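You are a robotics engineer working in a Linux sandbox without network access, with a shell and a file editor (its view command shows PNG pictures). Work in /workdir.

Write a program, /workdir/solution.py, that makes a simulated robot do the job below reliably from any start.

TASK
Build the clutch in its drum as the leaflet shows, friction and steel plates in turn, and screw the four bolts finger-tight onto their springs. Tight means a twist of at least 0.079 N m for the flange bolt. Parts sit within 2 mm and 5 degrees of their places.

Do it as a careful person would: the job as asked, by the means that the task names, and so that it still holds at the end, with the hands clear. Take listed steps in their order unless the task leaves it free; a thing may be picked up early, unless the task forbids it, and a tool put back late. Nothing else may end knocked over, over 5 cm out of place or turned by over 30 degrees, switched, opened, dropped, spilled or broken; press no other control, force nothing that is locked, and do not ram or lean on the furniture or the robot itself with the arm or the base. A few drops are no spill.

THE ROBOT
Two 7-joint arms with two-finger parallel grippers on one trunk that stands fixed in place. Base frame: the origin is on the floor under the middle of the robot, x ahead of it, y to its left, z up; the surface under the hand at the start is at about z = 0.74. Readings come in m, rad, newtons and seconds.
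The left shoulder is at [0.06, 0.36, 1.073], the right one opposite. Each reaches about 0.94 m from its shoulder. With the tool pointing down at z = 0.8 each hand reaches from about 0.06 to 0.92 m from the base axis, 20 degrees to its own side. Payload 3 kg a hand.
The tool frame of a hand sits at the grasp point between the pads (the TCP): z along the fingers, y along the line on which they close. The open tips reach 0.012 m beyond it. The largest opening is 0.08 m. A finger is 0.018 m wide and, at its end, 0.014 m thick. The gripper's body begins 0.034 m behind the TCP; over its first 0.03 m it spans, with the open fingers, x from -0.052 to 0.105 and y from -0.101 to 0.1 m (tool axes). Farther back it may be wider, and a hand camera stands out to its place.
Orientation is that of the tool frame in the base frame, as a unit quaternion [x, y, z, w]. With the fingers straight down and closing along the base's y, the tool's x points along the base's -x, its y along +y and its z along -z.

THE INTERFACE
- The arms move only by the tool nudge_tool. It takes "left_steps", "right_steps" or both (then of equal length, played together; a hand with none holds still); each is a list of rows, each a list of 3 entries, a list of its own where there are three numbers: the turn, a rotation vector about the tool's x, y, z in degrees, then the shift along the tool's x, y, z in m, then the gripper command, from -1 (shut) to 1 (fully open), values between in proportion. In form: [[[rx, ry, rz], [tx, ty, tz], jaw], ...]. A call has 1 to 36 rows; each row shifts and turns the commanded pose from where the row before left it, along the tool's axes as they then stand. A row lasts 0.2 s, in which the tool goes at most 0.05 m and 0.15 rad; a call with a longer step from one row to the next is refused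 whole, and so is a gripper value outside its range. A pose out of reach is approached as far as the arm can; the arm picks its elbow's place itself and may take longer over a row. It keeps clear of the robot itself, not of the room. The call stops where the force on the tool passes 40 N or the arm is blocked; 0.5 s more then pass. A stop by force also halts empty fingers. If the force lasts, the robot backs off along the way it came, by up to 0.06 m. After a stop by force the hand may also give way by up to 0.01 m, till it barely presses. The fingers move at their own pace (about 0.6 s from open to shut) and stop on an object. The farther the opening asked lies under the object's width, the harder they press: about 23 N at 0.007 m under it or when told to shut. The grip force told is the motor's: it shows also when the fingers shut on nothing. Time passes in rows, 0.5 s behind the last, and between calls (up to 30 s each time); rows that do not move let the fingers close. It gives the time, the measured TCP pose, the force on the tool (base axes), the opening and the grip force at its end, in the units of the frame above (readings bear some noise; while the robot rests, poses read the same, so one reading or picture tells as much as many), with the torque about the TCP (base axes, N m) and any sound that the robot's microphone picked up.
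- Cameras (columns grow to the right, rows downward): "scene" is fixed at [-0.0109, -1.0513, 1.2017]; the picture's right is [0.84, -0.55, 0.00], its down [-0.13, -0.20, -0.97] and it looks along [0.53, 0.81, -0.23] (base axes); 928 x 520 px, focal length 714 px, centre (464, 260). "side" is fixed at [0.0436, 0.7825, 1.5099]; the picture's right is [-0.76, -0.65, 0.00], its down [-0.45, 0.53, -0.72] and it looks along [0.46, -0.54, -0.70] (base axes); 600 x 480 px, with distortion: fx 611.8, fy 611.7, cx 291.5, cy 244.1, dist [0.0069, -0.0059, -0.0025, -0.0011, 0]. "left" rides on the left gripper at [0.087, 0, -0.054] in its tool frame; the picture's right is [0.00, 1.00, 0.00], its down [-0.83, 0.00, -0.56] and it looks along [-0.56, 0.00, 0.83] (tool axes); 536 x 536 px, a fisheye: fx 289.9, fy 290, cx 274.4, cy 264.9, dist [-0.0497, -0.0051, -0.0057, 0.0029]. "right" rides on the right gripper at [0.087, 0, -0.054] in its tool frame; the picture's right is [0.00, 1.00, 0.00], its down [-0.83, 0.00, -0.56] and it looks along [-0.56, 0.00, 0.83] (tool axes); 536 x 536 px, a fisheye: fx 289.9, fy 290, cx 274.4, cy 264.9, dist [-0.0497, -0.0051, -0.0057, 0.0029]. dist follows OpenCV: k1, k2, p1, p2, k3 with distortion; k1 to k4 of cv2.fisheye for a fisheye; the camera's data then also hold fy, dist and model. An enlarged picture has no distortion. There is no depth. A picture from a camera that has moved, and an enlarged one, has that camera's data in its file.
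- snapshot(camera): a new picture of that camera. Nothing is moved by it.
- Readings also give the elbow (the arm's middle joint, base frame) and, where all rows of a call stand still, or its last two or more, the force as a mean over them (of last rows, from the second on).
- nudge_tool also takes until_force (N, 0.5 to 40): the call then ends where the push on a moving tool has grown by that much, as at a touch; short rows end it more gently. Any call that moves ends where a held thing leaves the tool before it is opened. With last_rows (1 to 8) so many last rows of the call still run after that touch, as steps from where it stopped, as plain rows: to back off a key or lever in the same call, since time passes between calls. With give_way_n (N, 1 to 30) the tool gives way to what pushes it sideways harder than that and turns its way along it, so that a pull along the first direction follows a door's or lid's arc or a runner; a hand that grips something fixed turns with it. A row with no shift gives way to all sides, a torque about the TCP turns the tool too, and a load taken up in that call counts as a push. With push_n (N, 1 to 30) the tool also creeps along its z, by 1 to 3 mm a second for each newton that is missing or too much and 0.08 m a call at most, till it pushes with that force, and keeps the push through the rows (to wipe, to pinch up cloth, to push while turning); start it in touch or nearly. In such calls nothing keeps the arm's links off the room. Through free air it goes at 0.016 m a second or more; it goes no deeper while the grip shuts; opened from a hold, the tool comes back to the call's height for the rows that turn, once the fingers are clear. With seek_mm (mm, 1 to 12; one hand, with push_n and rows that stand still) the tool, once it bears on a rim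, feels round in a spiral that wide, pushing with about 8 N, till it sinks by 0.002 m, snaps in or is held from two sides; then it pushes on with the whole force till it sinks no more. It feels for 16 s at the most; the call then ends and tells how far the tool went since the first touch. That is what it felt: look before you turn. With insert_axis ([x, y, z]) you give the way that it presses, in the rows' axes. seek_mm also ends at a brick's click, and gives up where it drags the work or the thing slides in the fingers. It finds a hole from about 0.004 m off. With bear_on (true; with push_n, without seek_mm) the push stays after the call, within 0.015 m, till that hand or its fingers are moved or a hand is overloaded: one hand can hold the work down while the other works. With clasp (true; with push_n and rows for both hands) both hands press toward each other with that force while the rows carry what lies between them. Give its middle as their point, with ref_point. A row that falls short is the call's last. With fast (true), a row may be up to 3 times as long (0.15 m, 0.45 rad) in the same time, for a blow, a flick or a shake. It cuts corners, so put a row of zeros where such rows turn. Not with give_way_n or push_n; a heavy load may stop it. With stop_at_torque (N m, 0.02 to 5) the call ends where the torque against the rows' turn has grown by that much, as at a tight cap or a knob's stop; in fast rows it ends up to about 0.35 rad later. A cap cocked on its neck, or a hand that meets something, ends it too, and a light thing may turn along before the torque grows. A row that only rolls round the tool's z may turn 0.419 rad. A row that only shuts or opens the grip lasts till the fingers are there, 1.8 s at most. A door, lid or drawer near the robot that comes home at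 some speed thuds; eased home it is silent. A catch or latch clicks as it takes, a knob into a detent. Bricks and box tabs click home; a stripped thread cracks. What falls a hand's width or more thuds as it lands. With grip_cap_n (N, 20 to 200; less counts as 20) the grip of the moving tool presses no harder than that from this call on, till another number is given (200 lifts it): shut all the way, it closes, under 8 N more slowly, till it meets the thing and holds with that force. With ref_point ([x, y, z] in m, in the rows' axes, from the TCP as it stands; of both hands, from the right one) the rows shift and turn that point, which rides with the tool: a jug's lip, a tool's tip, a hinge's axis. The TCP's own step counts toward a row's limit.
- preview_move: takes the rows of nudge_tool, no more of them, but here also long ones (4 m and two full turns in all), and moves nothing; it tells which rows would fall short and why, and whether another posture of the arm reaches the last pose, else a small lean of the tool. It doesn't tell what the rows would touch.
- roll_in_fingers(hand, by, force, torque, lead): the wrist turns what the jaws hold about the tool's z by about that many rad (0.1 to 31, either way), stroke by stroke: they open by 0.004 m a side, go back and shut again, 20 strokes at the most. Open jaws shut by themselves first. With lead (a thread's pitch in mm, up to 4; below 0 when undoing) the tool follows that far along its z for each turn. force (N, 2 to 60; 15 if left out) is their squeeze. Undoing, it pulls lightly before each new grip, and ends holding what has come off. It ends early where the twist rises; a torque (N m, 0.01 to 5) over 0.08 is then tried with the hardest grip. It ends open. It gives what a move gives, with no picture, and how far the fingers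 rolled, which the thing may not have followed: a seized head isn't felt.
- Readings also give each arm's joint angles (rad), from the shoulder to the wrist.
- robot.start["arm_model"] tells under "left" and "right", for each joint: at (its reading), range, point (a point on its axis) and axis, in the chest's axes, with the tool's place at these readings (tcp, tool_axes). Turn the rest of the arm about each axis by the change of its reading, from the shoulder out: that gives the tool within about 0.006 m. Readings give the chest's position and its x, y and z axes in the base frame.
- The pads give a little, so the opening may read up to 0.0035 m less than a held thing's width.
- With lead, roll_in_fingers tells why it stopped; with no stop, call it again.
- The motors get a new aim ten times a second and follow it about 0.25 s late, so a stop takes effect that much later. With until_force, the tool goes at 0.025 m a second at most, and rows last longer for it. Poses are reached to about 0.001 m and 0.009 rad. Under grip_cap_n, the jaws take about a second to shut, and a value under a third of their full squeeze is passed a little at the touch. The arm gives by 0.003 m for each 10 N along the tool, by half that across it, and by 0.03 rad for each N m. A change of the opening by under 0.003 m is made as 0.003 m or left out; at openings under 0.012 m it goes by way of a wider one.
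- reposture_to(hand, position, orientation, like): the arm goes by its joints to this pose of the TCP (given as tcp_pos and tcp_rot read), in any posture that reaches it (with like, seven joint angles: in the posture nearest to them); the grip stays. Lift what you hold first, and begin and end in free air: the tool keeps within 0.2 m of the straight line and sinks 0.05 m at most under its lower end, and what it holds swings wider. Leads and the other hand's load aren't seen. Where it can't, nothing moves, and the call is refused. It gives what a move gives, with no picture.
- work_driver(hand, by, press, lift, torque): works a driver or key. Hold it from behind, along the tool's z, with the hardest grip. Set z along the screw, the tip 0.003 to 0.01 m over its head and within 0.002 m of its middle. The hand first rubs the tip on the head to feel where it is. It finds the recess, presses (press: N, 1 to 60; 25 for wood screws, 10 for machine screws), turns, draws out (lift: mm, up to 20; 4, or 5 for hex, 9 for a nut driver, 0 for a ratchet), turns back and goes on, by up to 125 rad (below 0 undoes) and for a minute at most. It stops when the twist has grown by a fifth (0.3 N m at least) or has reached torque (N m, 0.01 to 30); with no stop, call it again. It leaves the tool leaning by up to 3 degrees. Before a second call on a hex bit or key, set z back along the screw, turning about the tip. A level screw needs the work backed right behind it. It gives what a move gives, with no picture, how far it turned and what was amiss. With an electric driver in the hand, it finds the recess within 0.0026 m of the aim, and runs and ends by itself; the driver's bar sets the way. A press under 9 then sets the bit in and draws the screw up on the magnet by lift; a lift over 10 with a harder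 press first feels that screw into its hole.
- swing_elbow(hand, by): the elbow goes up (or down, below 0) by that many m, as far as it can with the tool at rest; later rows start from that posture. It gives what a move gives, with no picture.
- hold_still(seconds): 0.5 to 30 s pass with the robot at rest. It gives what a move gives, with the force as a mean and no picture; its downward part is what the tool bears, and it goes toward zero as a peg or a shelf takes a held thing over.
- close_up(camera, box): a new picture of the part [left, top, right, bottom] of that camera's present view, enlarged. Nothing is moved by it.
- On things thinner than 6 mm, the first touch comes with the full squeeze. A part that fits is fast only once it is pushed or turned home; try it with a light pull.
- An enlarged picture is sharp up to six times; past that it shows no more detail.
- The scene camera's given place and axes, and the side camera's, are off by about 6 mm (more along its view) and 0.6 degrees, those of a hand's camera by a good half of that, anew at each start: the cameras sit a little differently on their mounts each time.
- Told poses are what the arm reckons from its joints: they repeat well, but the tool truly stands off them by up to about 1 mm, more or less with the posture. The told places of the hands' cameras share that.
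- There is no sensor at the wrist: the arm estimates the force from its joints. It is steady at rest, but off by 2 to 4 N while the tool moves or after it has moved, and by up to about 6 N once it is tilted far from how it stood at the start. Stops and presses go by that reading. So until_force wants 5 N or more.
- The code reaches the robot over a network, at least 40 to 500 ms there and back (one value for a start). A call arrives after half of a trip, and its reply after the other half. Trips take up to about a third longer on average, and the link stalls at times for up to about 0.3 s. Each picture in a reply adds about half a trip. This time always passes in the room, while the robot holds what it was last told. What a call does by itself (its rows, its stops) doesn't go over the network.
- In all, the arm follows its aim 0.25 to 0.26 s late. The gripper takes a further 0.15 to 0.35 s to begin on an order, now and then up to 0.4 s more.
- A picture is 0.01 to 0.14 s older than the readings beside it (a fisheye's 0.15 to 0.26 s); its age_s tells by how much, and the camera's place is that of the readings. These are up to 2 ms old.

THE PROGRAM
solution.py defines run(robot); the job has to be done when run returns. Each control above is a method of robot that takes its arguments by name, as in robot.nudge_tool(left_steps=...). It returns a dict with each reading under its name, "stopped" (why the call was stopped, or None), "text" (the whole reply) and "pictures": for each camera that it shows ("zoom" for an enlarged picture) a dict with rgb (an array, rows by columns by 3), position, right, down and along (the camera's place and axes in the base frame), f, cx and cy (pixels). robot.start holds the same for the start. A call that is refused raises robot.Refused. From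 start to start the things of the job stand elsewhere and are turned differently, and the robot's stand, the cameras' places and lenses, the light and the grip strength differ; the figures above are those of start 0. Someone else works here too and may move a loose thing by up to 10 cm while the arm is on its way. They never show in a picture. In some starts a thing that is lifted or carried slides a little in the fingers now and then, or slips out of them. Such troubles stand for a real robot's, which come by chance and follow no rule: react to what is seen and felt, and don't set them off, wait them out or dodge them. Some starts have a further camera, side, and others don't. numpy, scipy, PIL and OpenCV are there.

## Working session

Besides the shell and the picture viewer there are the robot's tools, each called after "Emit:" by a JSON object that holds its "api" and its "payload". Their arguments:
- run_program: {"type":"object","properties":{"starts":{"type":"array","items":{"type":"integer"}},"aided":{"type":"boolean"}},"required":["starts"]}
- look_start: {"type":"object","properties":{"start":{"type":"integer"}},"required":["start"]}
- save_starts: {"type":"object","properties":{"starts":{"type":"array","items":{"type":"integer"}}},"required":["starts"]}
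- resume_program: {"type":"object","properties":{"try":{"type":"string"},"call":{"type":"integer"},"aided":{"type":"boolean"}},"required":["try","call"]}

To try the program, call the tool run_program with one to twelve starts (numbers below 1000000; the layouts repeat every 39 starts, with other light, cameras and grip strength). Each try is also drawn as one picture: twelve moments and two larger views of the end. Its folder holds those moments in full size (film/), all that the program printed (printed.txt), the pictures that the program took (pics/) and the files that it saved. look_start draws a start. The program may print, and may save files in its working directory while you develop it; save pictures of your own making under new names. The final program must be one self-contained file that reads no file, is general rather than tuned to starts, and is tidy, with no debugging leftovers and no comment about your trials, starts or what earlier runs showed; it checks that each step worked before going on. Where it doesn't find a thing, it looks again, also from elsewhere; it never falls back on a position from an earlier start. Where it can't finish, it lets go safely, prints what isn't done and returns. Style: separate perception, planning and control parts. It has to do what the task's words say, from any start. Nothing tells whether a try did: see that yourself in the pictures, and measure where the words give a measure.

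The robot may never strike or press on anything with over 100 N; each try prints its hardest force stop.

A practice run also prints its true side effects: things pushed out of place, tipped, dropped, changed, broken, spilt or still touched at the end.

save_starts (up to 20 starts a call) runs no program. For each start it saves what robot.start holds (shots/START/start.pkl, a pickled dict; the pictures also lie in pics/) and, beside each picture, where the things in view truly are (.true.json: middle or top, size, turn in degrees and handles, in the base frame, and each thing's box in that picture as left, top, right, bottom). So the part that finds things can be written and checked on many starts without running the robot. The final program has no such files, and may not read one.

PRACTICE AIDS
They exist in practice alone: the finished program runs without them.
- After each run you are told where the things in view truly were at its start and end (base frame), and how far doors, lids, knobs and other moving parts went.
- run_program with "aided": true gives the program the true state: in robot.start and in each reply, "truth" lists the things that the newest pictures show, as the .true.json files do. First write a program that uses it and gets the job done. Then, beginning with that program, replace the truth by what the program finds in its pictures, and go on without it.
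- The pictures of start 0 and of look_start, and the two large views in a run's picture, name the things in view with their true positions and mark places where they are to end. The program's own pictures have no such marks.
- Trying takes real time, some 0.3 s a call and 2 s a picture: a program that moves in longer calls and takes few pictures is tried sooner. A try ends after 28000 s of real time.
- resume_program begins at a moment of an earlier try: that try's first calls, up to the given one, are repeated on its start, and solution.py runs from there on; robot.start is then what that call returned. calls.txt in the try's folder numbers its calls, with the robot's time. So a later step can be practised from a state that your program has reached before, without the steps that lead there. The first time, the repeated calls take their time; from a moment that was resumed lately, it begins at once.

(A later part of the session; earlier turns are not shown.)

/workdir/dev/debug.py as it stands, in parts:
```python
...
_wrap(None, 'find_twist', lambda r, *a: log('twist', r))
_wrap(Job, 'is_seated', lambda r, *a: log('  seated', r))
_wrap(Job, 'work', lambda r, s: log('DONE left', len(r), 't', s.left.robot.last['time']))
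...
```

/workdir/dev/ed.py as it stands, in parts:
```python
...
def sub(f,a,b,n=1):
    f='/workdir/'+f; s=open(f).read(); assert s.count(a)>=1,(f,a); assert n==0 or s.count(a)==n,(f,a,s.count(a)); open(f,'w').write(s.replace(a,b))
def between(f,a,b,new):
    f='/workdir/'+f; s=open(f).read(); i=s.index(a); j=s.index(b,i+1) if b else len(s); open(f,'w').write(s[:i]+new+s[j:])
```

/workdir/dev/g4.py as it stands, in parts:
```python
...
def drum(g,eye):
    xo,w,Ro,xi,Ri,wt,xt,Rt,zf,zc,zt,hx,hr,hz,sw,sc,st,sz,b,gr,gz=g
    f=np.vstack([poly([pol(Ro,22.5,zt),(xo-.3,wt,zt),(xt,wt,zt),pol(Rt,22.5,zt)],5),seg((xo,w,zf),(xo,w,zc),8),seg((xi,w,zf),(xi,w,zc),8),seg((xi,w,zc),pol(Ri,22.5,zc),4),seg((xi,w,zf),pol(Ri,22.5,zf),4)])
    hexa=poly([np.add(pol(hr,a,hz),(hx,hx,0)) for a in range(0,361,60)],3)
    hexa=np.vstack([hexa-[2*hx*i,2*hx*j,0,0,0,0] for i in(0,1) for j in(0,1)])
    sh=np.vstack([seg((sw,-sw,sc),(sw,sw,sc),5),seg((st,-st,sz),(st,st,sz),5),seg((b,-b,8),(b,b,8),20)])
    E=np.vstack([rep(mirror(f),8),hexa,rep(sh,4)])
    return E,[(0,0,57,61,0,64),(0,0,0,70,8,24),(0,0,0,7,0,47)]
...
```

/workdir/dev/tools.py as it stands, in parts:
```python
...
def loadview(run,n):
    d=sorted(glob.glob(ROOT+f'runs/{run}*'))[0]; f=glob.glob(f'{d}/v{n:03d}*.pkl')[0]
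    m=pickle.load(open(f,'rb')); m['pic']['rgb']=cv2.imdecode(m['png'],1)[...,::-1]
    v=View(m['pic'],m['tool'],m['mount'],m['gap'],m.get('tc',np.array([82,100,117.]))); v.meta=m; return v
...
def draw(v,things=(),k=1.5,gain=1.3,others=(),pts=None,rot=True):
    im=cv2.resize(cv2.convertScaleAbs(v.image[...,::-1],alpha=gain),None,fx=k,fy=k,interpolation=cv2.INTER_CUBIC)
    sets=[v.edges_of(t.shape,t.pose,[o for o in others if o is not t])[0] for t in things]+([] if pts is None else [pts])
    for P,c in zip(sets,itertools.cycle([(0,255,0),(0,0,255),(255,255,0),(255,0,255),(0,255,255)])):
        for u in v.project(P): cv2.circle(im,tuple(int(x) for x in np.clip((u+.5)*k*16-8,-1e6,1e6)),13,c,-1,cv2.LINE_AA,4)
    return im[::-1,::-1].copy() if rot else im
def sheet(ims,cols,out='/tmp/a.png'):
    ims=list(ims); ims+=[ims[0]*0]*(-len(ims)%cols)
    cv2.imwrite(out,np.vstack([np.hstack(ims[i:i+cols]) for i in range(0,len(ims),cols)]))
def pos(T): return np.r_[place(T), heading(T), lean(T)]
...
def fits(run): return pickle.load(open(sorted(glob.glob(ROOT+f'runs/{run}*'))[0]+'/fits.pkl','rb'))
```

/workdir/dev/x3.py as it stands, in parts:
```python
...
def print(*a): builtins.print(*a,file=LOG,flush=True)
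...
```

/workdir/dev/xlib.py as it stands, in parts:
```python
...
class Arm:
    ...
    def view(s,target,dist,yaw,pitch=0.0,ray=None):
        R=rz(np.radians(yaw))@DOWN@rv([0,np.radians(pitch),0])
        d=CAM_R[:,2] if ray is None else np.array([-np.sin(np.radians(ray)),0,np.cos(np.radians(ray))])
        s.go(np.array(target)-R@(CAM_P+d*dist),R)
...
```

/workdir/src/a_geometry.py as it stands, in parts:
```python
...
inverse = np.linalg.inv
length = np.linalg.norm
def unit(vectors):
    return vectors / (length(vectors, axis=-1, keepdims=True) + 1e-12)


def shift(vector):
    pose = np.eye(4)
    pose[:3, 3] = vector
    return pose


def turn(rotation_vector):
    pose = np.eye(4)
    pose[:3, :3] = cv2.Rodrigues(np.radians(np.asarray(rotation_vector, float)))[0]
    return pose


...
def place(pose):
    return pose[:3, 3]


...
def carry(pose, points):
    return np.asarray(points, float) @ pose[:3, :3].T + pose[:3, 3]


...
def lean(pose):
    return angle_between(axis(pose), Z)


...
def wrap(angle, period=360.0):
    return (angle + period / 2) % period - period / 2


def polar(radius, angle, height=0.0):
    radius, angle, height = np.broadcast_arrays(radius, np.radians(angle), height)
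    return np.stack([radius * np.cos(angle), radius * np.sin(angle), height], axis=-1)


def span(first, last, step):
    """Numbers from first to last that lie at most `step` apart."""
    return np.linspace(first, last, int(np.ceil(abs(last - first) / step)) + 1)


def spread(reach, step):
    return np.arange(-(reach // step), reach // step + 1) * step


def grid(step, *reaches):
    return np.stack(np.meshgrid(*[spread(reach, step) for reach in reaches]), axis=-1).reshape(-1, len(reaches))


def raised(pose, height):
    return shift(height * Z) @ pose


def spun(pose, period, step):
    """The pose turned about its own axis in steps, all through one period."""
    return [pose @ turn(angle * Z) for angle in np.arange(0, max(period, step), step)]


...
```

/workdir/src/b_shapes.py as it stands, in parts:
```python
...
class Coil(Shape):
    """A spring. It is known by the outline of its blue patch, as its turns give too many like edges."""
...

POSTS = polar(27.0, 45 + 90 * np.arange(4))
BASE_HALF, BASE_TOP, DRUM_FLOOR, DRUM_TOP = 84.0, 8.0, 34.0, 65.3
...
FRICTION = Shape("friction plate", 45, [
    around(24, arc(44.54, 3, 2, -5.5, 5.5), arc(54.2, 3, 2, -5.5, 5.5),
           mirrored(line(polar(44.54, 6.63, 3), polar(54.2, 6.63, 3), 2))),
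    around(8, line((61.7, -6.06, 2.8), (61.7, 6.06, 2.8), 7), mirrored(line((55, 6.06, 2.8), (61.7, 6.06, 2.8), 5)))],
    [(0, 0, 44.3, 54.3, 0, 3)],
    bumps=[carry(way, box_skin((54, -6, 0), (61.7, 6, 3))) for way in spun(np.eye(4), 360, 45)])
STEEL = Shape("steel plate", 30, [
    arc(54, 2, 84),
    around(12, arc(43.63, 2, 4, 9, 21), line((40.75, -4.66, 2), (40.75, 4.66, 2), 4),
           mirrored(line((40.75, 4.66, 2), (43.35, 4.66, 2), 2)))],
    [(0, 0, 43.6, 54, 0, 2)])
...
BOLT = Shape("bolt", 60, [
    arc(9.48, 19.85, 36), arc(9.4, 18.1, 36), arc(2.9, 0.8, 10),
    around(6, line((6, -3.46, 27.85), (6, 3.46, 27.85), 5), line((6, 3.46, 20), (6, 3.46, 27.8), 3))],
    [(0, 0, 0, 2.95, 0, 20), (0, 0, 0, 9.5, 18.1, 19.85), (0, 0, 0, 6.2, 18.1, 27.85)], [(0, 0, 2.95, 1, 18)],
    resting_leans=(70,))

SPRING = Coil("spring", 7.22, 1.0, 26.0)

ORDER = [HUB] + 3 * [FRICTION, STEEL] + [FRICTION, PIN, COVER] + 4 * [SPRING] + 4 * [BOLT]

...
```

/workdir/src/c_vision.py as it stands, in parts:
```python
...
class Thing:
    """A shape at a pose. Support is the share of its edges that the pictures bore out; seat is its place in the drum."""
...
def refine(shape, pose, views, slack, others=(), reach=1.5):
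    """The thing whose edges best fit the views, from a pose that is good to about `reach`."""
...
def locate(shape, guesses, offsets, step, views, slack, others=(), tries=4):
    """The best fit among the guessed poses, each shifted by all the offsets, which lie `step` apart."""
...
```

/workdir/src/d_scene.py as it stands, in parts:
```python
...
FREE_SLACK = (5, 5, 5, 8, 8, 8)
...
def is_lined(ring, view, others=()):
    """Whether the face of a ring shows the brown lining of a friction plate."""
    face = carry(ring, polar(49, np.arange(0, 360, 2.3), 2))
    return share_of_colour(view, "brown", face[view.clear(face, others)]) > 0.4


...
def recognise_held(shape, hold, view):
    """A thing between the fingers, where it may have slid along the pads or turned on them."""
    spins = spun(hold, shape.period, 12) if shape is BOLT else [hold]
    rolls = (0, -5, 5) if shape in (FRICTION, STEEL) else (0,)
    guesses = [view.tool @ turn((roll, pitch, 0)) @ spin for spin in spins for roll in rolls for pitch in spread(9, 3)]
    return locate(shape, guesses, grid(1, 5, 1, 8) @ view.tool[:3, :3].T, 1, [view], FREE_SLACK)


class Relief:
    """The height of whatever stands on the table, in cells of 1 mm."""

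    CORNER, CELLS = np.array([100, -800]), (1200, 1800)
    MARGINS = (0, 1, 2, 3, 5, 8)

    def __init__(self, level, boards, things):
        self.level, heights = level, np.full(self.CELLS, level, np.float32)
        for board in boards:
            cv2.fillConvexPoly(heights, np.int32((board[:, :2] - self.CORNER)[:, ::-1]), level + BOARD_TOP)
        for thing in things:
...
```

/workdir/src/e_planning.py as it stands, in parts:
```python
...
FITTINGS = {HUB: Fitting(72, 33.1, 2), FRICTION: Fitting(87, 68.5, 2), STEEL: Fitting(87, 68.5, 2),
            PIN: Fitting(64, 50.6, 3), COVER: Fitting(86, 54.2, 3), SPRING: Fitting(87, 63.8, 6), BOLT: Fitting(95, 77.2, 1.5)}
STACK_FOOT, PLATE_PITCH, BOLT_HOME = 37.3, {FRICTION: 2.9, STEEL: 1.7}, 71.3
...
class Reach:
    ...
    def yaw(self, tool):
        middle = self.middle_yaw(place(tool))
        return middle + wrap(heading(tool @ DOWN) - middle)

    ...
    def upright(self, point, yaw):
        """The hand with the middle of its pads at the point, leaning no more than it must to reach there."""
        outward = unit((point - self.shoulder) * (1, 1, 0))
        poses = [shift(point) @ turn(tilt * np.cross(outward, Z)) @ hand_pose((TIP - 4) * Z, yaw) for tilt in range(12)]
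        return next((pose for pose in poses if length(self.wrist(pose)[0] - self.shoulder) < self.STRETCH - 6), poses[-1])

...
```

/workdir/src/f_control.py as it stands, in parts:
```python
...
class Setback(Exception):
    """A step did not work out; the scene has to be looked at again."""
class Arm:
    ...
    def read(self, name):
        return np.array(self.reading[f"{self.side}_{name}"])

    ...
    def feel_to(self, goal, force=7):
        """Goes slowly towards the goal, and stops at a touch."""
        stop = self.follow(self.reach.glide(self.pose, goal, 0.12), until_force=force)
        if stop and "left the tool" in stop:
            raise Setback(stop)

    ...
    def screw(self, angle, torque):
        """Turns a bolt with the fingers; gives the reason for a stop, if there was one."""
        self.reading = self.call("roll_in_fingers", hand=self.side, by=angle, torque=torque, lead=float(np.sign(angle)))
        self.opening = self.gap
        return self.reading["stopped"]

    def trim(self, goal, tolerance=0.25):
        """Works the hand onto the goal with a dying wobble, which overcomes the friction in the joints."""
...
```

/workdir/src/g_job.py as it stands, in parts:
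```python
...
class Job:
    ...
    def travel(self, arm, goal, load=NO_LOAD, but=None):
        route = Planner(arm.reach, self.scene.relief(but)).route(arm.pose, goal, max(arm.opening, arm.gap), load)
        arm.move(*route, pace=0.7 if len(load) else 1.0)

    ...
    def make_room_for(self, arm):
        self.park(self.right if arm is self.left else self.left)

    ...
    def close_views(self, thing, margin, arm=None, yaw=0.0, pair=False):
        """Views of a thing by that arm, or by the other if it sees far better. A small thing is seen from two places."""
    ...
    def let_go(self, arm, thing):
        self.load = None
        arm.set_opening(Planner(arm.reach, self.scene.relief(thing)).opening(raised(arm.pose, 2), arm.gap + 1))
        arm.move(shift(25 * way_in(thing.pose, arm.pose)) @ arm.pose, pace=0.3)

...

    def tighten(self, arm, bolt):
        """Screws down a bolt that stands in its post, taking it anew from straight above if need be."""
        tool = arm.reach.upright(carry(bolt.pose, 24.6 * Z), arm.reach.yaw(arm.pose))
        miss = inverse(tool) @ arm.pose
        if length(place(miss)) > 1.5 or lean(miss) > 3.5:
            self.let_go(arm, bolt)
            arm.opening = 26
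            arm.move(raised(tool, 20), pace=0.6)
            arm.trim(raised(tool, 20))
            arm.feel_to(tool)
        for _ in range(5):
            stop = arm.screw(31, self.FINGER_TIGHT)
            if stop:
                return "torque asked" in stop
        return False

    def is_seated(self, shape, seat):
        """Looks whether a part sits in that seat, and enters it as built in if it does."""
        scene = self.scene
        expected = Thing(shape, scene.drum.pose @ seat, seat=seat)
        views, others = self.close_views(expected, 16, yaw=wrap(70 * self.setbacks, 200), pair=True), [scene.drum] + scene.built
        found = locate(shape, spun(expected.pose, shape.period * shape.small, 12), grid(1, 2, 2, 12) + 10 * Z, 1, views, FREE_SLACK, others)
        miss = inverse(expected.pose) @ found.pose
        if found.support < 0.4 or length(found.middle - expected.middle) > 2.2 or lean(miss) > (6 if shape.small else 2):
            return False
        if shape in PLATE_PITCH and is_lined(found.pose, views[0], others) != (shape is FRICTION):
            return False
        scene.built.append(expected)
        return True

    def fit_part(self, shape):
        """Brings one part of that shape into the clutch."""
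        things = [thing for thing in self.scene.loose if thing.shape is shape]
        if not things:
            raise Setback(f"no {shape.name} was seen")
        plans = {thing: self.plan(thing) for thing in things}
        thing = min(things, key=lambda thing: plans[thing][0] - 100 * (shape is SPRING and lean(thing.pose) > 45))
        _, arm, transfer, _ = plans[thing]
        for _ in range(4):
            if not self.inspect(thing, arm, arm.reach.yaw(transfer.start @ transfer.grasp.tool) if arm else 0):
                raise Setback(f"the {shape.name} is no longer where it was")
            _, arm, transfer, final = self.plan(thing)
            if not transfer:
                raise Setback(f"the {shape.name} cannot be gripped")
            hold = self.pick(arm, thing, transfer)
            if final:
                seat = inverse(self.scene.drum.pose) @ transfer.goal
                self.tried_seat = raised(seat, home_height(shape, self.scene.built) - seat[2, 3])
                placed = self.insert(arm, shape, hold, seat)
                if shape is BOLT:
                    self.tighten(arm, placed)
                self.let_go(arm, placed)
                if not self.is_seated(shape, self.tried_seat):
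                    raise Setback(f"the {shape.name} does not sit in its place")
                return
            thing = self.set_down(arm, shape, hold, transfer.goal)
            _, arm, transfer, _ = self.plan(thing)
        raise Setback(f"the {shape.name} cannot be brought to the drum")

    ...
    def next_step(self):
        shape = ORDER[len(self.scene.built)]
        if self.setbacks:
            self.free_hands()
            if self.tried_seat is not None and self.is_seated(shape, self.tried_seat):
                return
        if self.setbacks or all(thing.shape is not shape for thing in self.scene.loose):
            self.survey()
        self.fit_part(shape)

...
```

View /tmp/a.png

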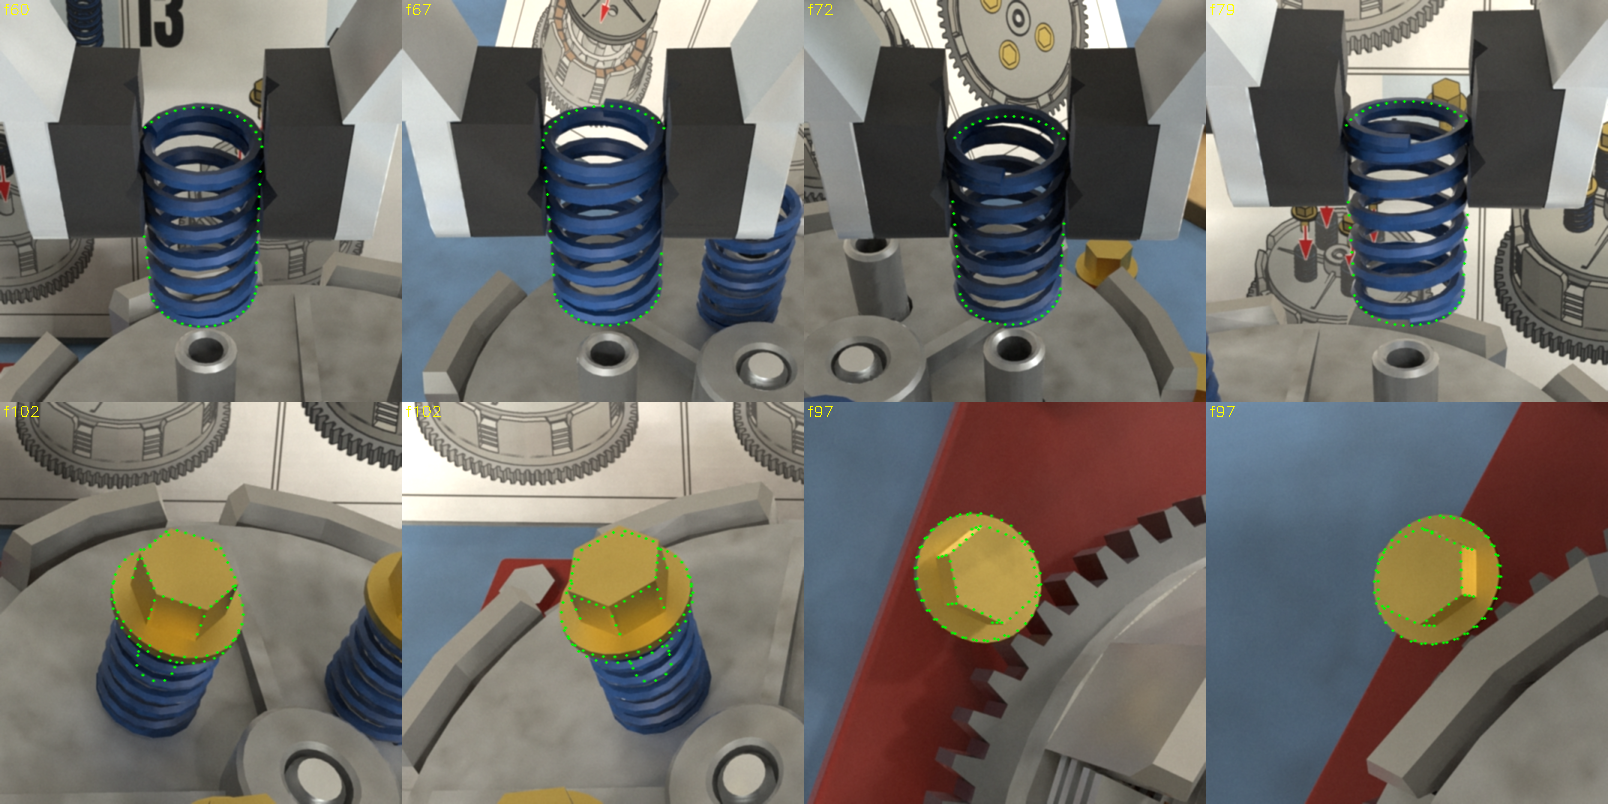

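```bash
cd /workdir && grep roll_in runs/017_start0/log.txt | sed "s/.left_mean.*force.: \[[^]]*\]//" ; python - <<'EOF'
exec(open('/workdir/dev/tools.py').read())
ims=[]
for n in (41,55,62,38,43,52):
    v=loadview('017_start0',n); im=(255*(v.rgb[::-1,::-1,::-1]/255.)**0.6).astype(np.uint8)
    ims.append(cv2.resize(im[110:460,130:410],None,fx=1.9,fy=1.9,interpolation=cv2.INTER_CUBIC))
sheet(ims,3)
EOF
```

```text
c473     ! roll_in_fingers {, 'fingers rolled': 19.722, 'strokes': 6}
c474     ! roll_in_fingers {, 'fingers rolled': 18.85, 'strokes': 7}
c475     ! roll_in_fingers {'stopped': 'the twist at the wrist rose to the torque asked for', , 'fingers rolled': 1.518, 'strokes': 3}
c502     ! roll_in_fingers {, 'fingers rolled': 19.722, 'strokes': 7}
c503     ! roll_in_fingers {'stopped': 'it turns too hard, or the strokes slip, at about 0.13 N m', , 'fingers rolled': 16.214, 'strokes': 8}
c536     ! roll_in_fingers {, 'fingers rolled': 19.199, 'strokes': 6}
c537     ! roll_in_fingers {, 'fingers rolled': 18.85, 'strokes': 7}
c538     ! roll_in_fingers {'stopped': 'the twist at the wrist rose to the torque asked for', , 'fingers rolled': 4.695, 'strokes': 8}
c575     ! roll_in_fingers {, 'fingers rolled': 19.722, 'strokes': 7}
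c576     ! roll_in_fingers {'stopped': 'the twist at the wrist rose to the torque asked for', , 'fingers rolled': 17.575, 'strokes': 7}
```

View /tmp/a.png

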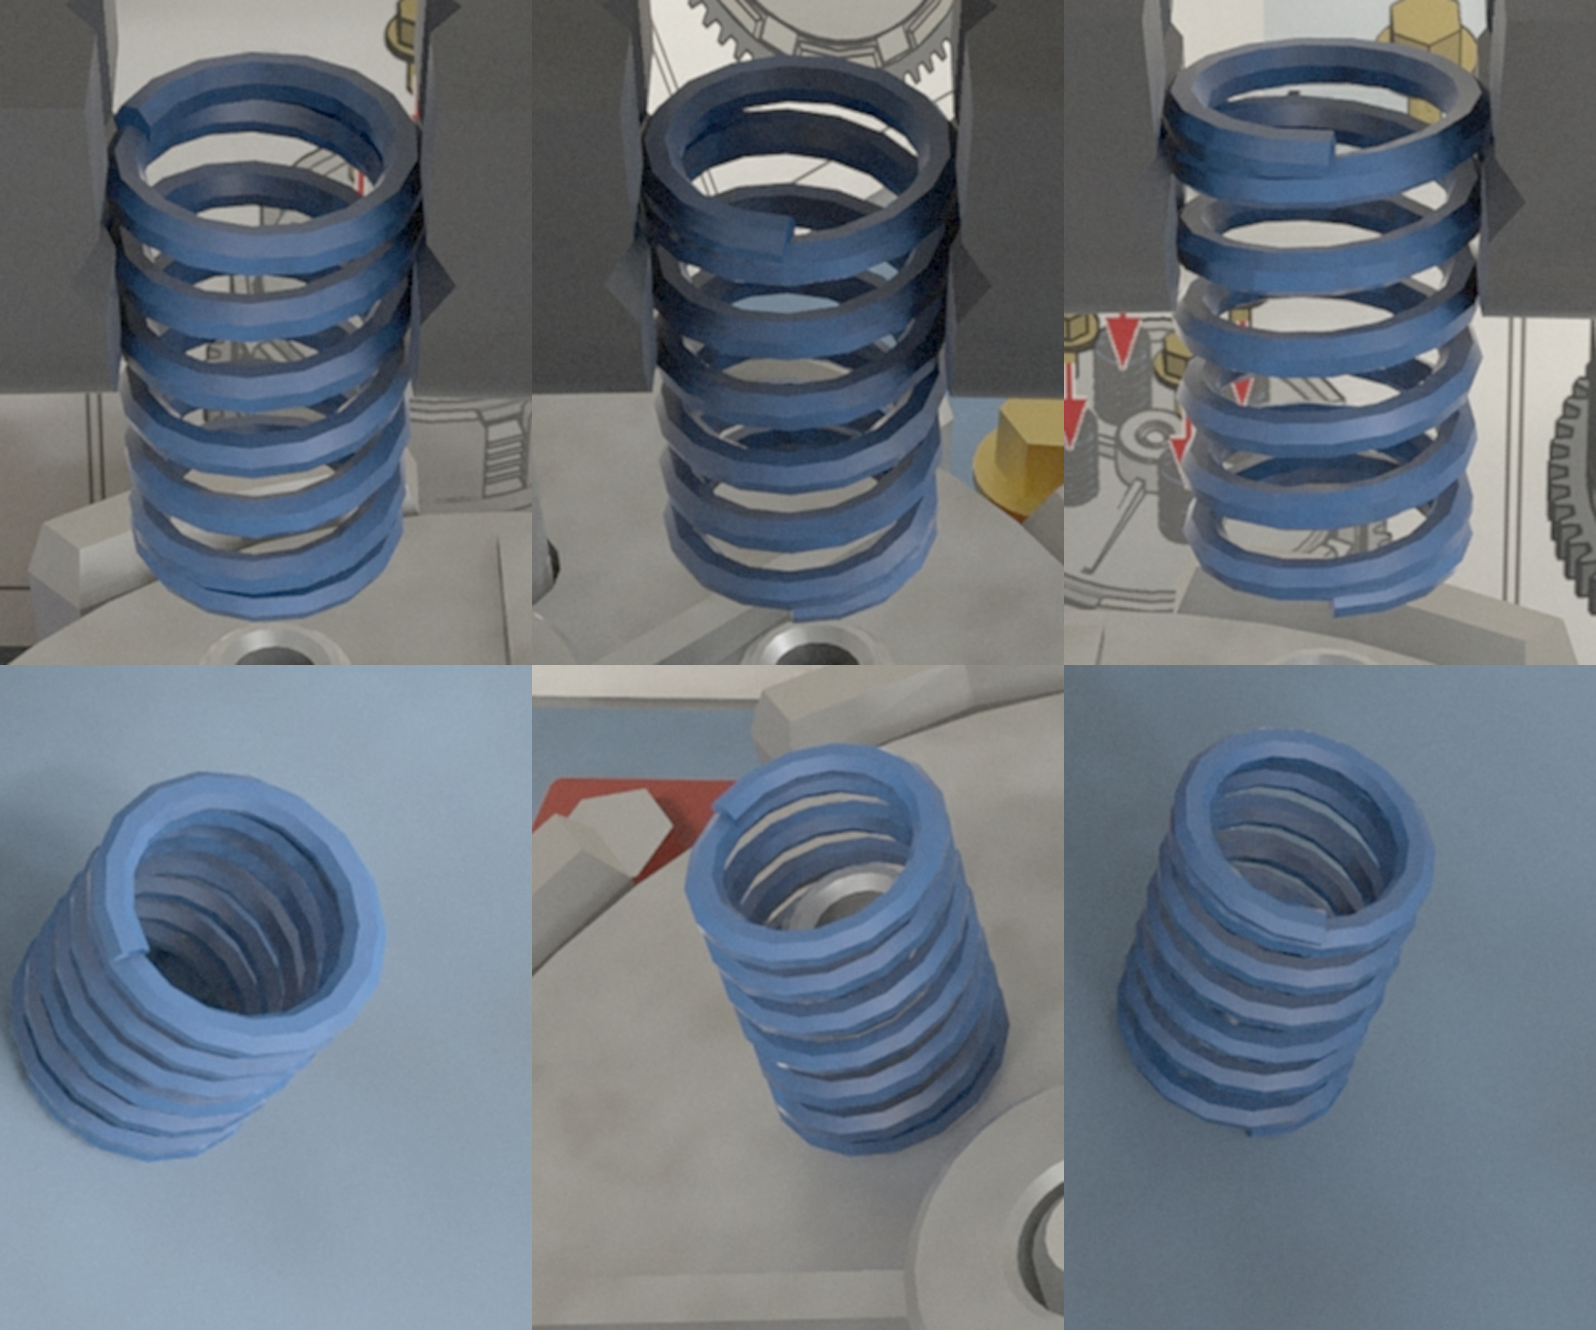

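```bash
cd /workdir && cat > /tmp/h.py <<'EOF'
exec(open('/workdir/dev/tools.py').read())
class Helix(Shape):
    def __init__(self, name, radius, wire, turns, heights):
        angles = span(0, 360 * turns[-1], 13)
        self.core, self.wire = polar(radius, angles, np.interp(angles / 360, turns, heights)), wire
        super().__init__(name, 360, [np.c_[self.core, unit(np.gradient(self.core, axis=0))]], bumps=[self.core])
    def edges(self, eye):
        tangents = self.fixed_edges[:, 3:]
        across = self.wire * unit(np.cross(tangents, eye - self.core))
        edges = np.vstack([np.c_[self.core + side * across, tangents] for side in (1, -1)])
        apart = length(self.core - eye, axis=1) ** 2 - (unit(edges[:, :3] - eye) @ (self.core - eye).T) ** 2
        return edges[apart.min(1) > (0.95 * self.wire) ** 2]
F=fits('017_start0'); D=[(F[i][1],loadview('017_start0',F[i][2][0])) for i in (60,67,72,79)]
def tr(v,m):
    c=[np.array(t['centre'])*1000 for t in v.meta['truth'] if 'spring' in t['name']]; return min(c,key=lambda c:length(c-m))
mk=lambda p:Helix('h',p[0],p[1],(0,p[4],7-p[4],7),(p[2],p[3],26-p[3],26-p[2]))
p=np.array([7.22,1.0,1.0,2.75,1.0]); H=mk(p); P=[]
for pose,v in D:
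    g=shift(tr(v,place(pose)+13*Z)-13*Z+(.7,0,0))
    f=locate(H,spun(g,360,20),grid(0.7,1.5,1.5,1.5),0.5,[v],FREE_SLACK,tries=8); P.append(f.pose); print(pos(f.pose),f.support,carry(f.pose,13*Z)-tr(v,f.middle))
def score(p):
    H=mk(p); fs=[refine(H,q,[v],FREE_SLACK,reach=0.4) for q,(_,v) in zip(P,D)]; return np.mean([f.support for f in fs]),fs
best,fs=score(p)
for st in (.3,.2,.1,.1,.05):
    for d in [*np.diag([.5,.3,1,1,1]),(0,0,0,2,.5),(0,0,1,1,0)]:
        for s in (1,-1):
            q=p+s*st*np.array(d); b,f2=score(q)
            if b>best: best,p,fs=b,q,f2; P=[f.pose for f in fs]
    print(best,p)
for f,(_,v) in zip(fs,D): print(pos(f.pose),f.support,carry(f.pose,13*Z)-tr(v,f.middle))
sheet([draw(v,[f],k=1.2)[110:560,150:490] for f,(_,v) in zip(fs,D)],4)
EOF
python /tmp/h.py
```

```text
[766.86 169.13 832.77  60.84   0.12] 0.6945787431034658 [-0.14  0.1   0.77]
[727.76 168.95 834.59  42.05   0.56] 0.6482692499858088 [-0.17 -0.94  1.59]
[728.48 132.19 832.13  99.74   0.4 ] 0.638836767138878 [-0.47  1.11  1.13]
[ 766.01  129.79  831.46 -179.36    1.24] 0.6036888276810078 [-0.85  0.03  1.45]
0.7222152667415005 [7.07 1.   1.   1.85 0.85]
0.7953303775206187 [7.07 1.06 1.2  1.65 0.85]
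0.8253850747780804 [7.02 1.09 1.2  1.65 0.85]
0.8286360743460663 [7.07 1.09 1.2  1.65 0.85]
0.8296078493819167 [7.04 1.09 1.2  1.65 0.85]
[767.5  169.29 832.62  72.38   1.58] 0.8171422293254258 [0.15 0.21 0.61]
[728.5  169.22 834.12  42.64   1.55] 0.8528107213661952 [ 0.31 -0.48  1.12]
[729.02 131.53 832.1  130.28   0.88] 0.8236969496836889 [-0.18  0.55  1.1 ]
[ 766.77  130.13  831.13 -179.4     0.28] 0.8247814971523569 [-0.28  0.08  1.12]
```

View /tmp/a.png

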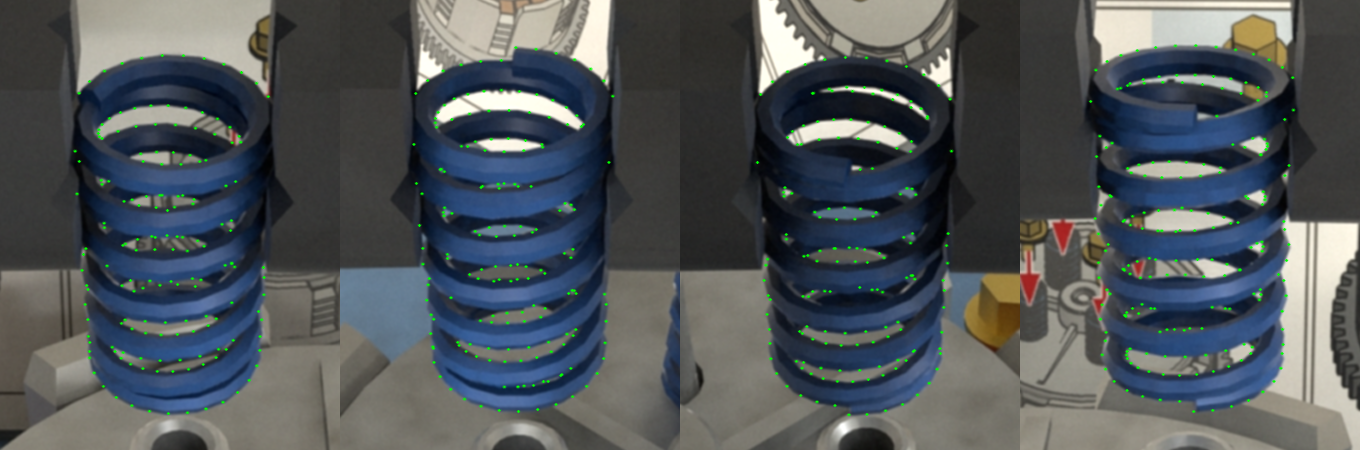

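```bash
cd /workdir && cat > /tmp/e.py <<'EOF'
exec(open('/workdir/dev/ed.py').read())
J='src/g_job.py'; P='src/e_planning.py'; B='src/b_shapes.py'; S='src/d_scene.py'
sub(B,'POSTS = polar(','''class Helix(Shape):
    """The wire of a spring, as it shows from close by. It has risen to the heights after so many turns."""

    def __init__(self, name, radius, wire, turns, heights):
        angles = span(0, 360 * turns[-1], 13)
        core = polar(radius, angles, np.interp(angles / 360, turns, heights))
        super().__init__(name, 360, [np.c_[core, unit(np.gradient(core, axis=0))]], bumps=[core])
        self.wire = wire

    def edges(self, eye):
        core, tangents = self.fixed_edges[:, :3], self.fixed_edges[:, 3:]
        across = self.wire * unit(np.cross(tangents, eye - core))
        edges = np.vstack([np.c_[core + side * across, tangents] for side in (1, -1)])
        apart = length(core - eye, axis=1) ** 2 - (unit(edges[:, :3] - eye) @ (core - eye).T) ** 2
        return edges[apart.min(1) > (0.95 * self.wire) ** 2]


POSTS = polar(''')
sub(B,'''SPRING = Coil("spring", 7.22, 1.0, 26.0)
''','''SPRING = Coil("spring", 7.22, 1.0, 26.0)
SPRING_WIRE = Helix("spring wire", 7.1, 1.1, (0, 0.85, 6.15, 7), (1.1, 1.55, 24.45, 24.9))
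''')
between(S,'    spins = spun(hold, shape.period, 12) if shape is BOLT','\n\nclass Relief','''    shape, step, tries = (SPRING_WIRE, 0.6, 10) if shape is SPRING else (shape, 1.0, 4)
    rolls = (0, -5, 5) if shape in (FRICTION, STEEL) else (0,)
    guesses = [view.tool @ turn((roll, pitch, 0)) @ spin for roll in rolls for pitch in spread(9, 3)
               for spin in spun(hold, shape.period * shape.small, 12 if shape is BOLT else 30)]
    return locate(shape, guesses, grid(step, 5, 1.3, 8) @ view.tool[:3, :3].T, step, [view], FREE_SLACK, tries=tries)
''')
between(J,'    def tighten(self','    def fit_part','''    def tighten(self, arm, bolt):
        """Screws down a bolt that stands in its post, taking it anew from straight above if need be."""
        head = carry(bolt.pose, 24.6 * Z)
        turner = min(self.arms, key=lambda one: length(head - one.reach.shoulder))
        tool = turner.reach.upright(head, turner.reach.yaw(turner.pose))
        miss = inverse(tool) @ arm.pose
        if length(place(miss)) > 1.5 or lean(miss) > 3.5:
            if self.load:
                self.let_go(arm, bolt)
            self.make_room_for(turner)
            turner.opening = 26
            self.travel(turner, raised(tool, 25))
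            turner.trim(raised(tool, 25))
            turner.feel_to(tool)
        stops = []
        while len(stops) < 7 and not (firm := any("torque asked" in stop for stop in stops) or len(list(filter(None, stops))) > 1):
            stops.append(turner.screw(31, self.FINGER_TIGHT) or "")
        self.let_go(turner, bolt)
        if not firm or "nothing" in stops[-1]:
            raise Setback("the bolt did not get tight")

    def find_at(self, shape, seat):
        """The part of that shape that is in the seat or just above it, if there is one."""
        scene = self.scene
        expected = Thing(shape, scene.drum.pose @ seat)
        views, others = self.close_views(expected, 16, yaw=wrap(70 * self.setbacks, 200), pair=True), [scene.drum] + scene.built
        found = locate(shape, spun(expected.pose, shape.period * shape.small, 12), grid(1, 2, 2, 12) + 10 * Z, 1, views, FREE_SLACK, others)
        mistaken = shape in PLATE_PITCH and is_lined(found.pose, views[0], others) != (shape is FRICTION)
        return None if found.support < 0.4 or mistaken else found

    def confirm(self, shape, seat, found):
        """Enters the part as built in if it was found in its seat."""
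        expected = Thing(shape, self.scene.drum.pose @ seat, seat=seat)
        if not found or length(found.middle - expected.middle) > 2.2 or lean(found.pose) > (6 if shape.small else 2):
            return False
        self.scene.built.append(expected)
        return True

''')
sub(J,'if not self.is_seated(shape, self.tried_seat):','if not self.confirm(shape, self.tried_seat, self.find_at(shape, self.tried_seat)):')
sub(J,'''            if self.tried_seat is not None and self.is_seated(shape, self.tried_seat):
                return
''','''        if self.tried_seat is not None:
            found = self.find_at(shape, self.tried_seat)
            if found and shape is BOLT and found.pose[2, 3] < self.scene.level + FITTINGS[BOLT].release + 2:
                self.tighten(self.left, found)
                found = self.find_at(shape, self.tried_seat)
            if self.confirm(shape, self.tried_seat, found):
                return
''')
sub('dev/debug.py',"'is_seated'","'confirm'")
EOF
python /tmp/e.py; cat > dev/noscrew.py <<'EOF'
BOLT_HOME = 77.2
Arm.screw = lambda s, *a: 'torque asked'
Job.PATIENCE = 3
EOF
cat > /tmp/h.py <<'EOF'
exec(open('/workdir/dev/tools.py').read())
F=fits('017_start0'); D=[(F[i][1],loadview('017_start0',F[i][2][0])) for i in (60,67,72,79)]
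def tr(v,m):
    c=[np.array(t['centre'])*1000 for t in v.meta['truth'] if 'spring' in t['name']]; return min(c,key=lambda c:length(c-m))
r=np.random.default_rng(1)
for pose,v in D:
  for k in range(3):
    c=tr(v,place(pose)+13*Z); g=inverse(v.tool)@shift(c-13*Z); t=time.time()
    f=recognise_held(SPRING,shift(r.uniform(-1,1,3)*(3,.3,5))@turn(r.uniform(-6,6)*Y)@g,v); print(pos(f.pose),round(f.support,2),carry(f.pose,13*Z)-c,round(time.time()-t,1))
EOF
python /tmp/h.py; ./build.sh dev/debug.py dev/noscrew.py
```

```text
[768.22 169.3  832.05  67.4    1.59] 0.81 [0.87 0.24 0.05] 1.2
[768.22 169.29 832.06  67.45   1.6 ] 0.81 [0.86 0.23 0.05] 1.1
[768.3  169.28 831.99  62.28   2.  ] 0.81 [ 0.85  0.3  -0.02] 1.0
[729.08 169.81 833.67  52.38   1.49] 0.85 [0.83 0.04 0.66] 1.2
[729.17 169.93 833.39  37.22   1.27] 0.83 [1.02 0.18 0.39] 0.9
[729.18 169.95 833.56  53.15   1.32] 0.81 [1.   0.19 0.55] 0.9
[729.49 130.98 831.57 128.07   0.89] 0.83 [0.31 0.06 0.57] 1.1
[729.53 130.98 831.54 127.38   0.93] 0.84 [0.33 0.04 0.53] 0.9
[729.52 131.   831.54 127.51   0.89] 0.83 [0.32 0.04 0.54] 0.9
[ 767.61  130.12  830.74 -179.44    0.27] 0.83 [0.56 0.08 0.74] 1.1
[ 767.6   130.13  830.75 -179.42    0.28] 0.83 [0.55 0.09 0.75] 1.0
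[ 767.56  130.12  830.76 -179.41    0.23] 0.83 [0.52 0.08 0.76] 1.0
1635 solution.py
```

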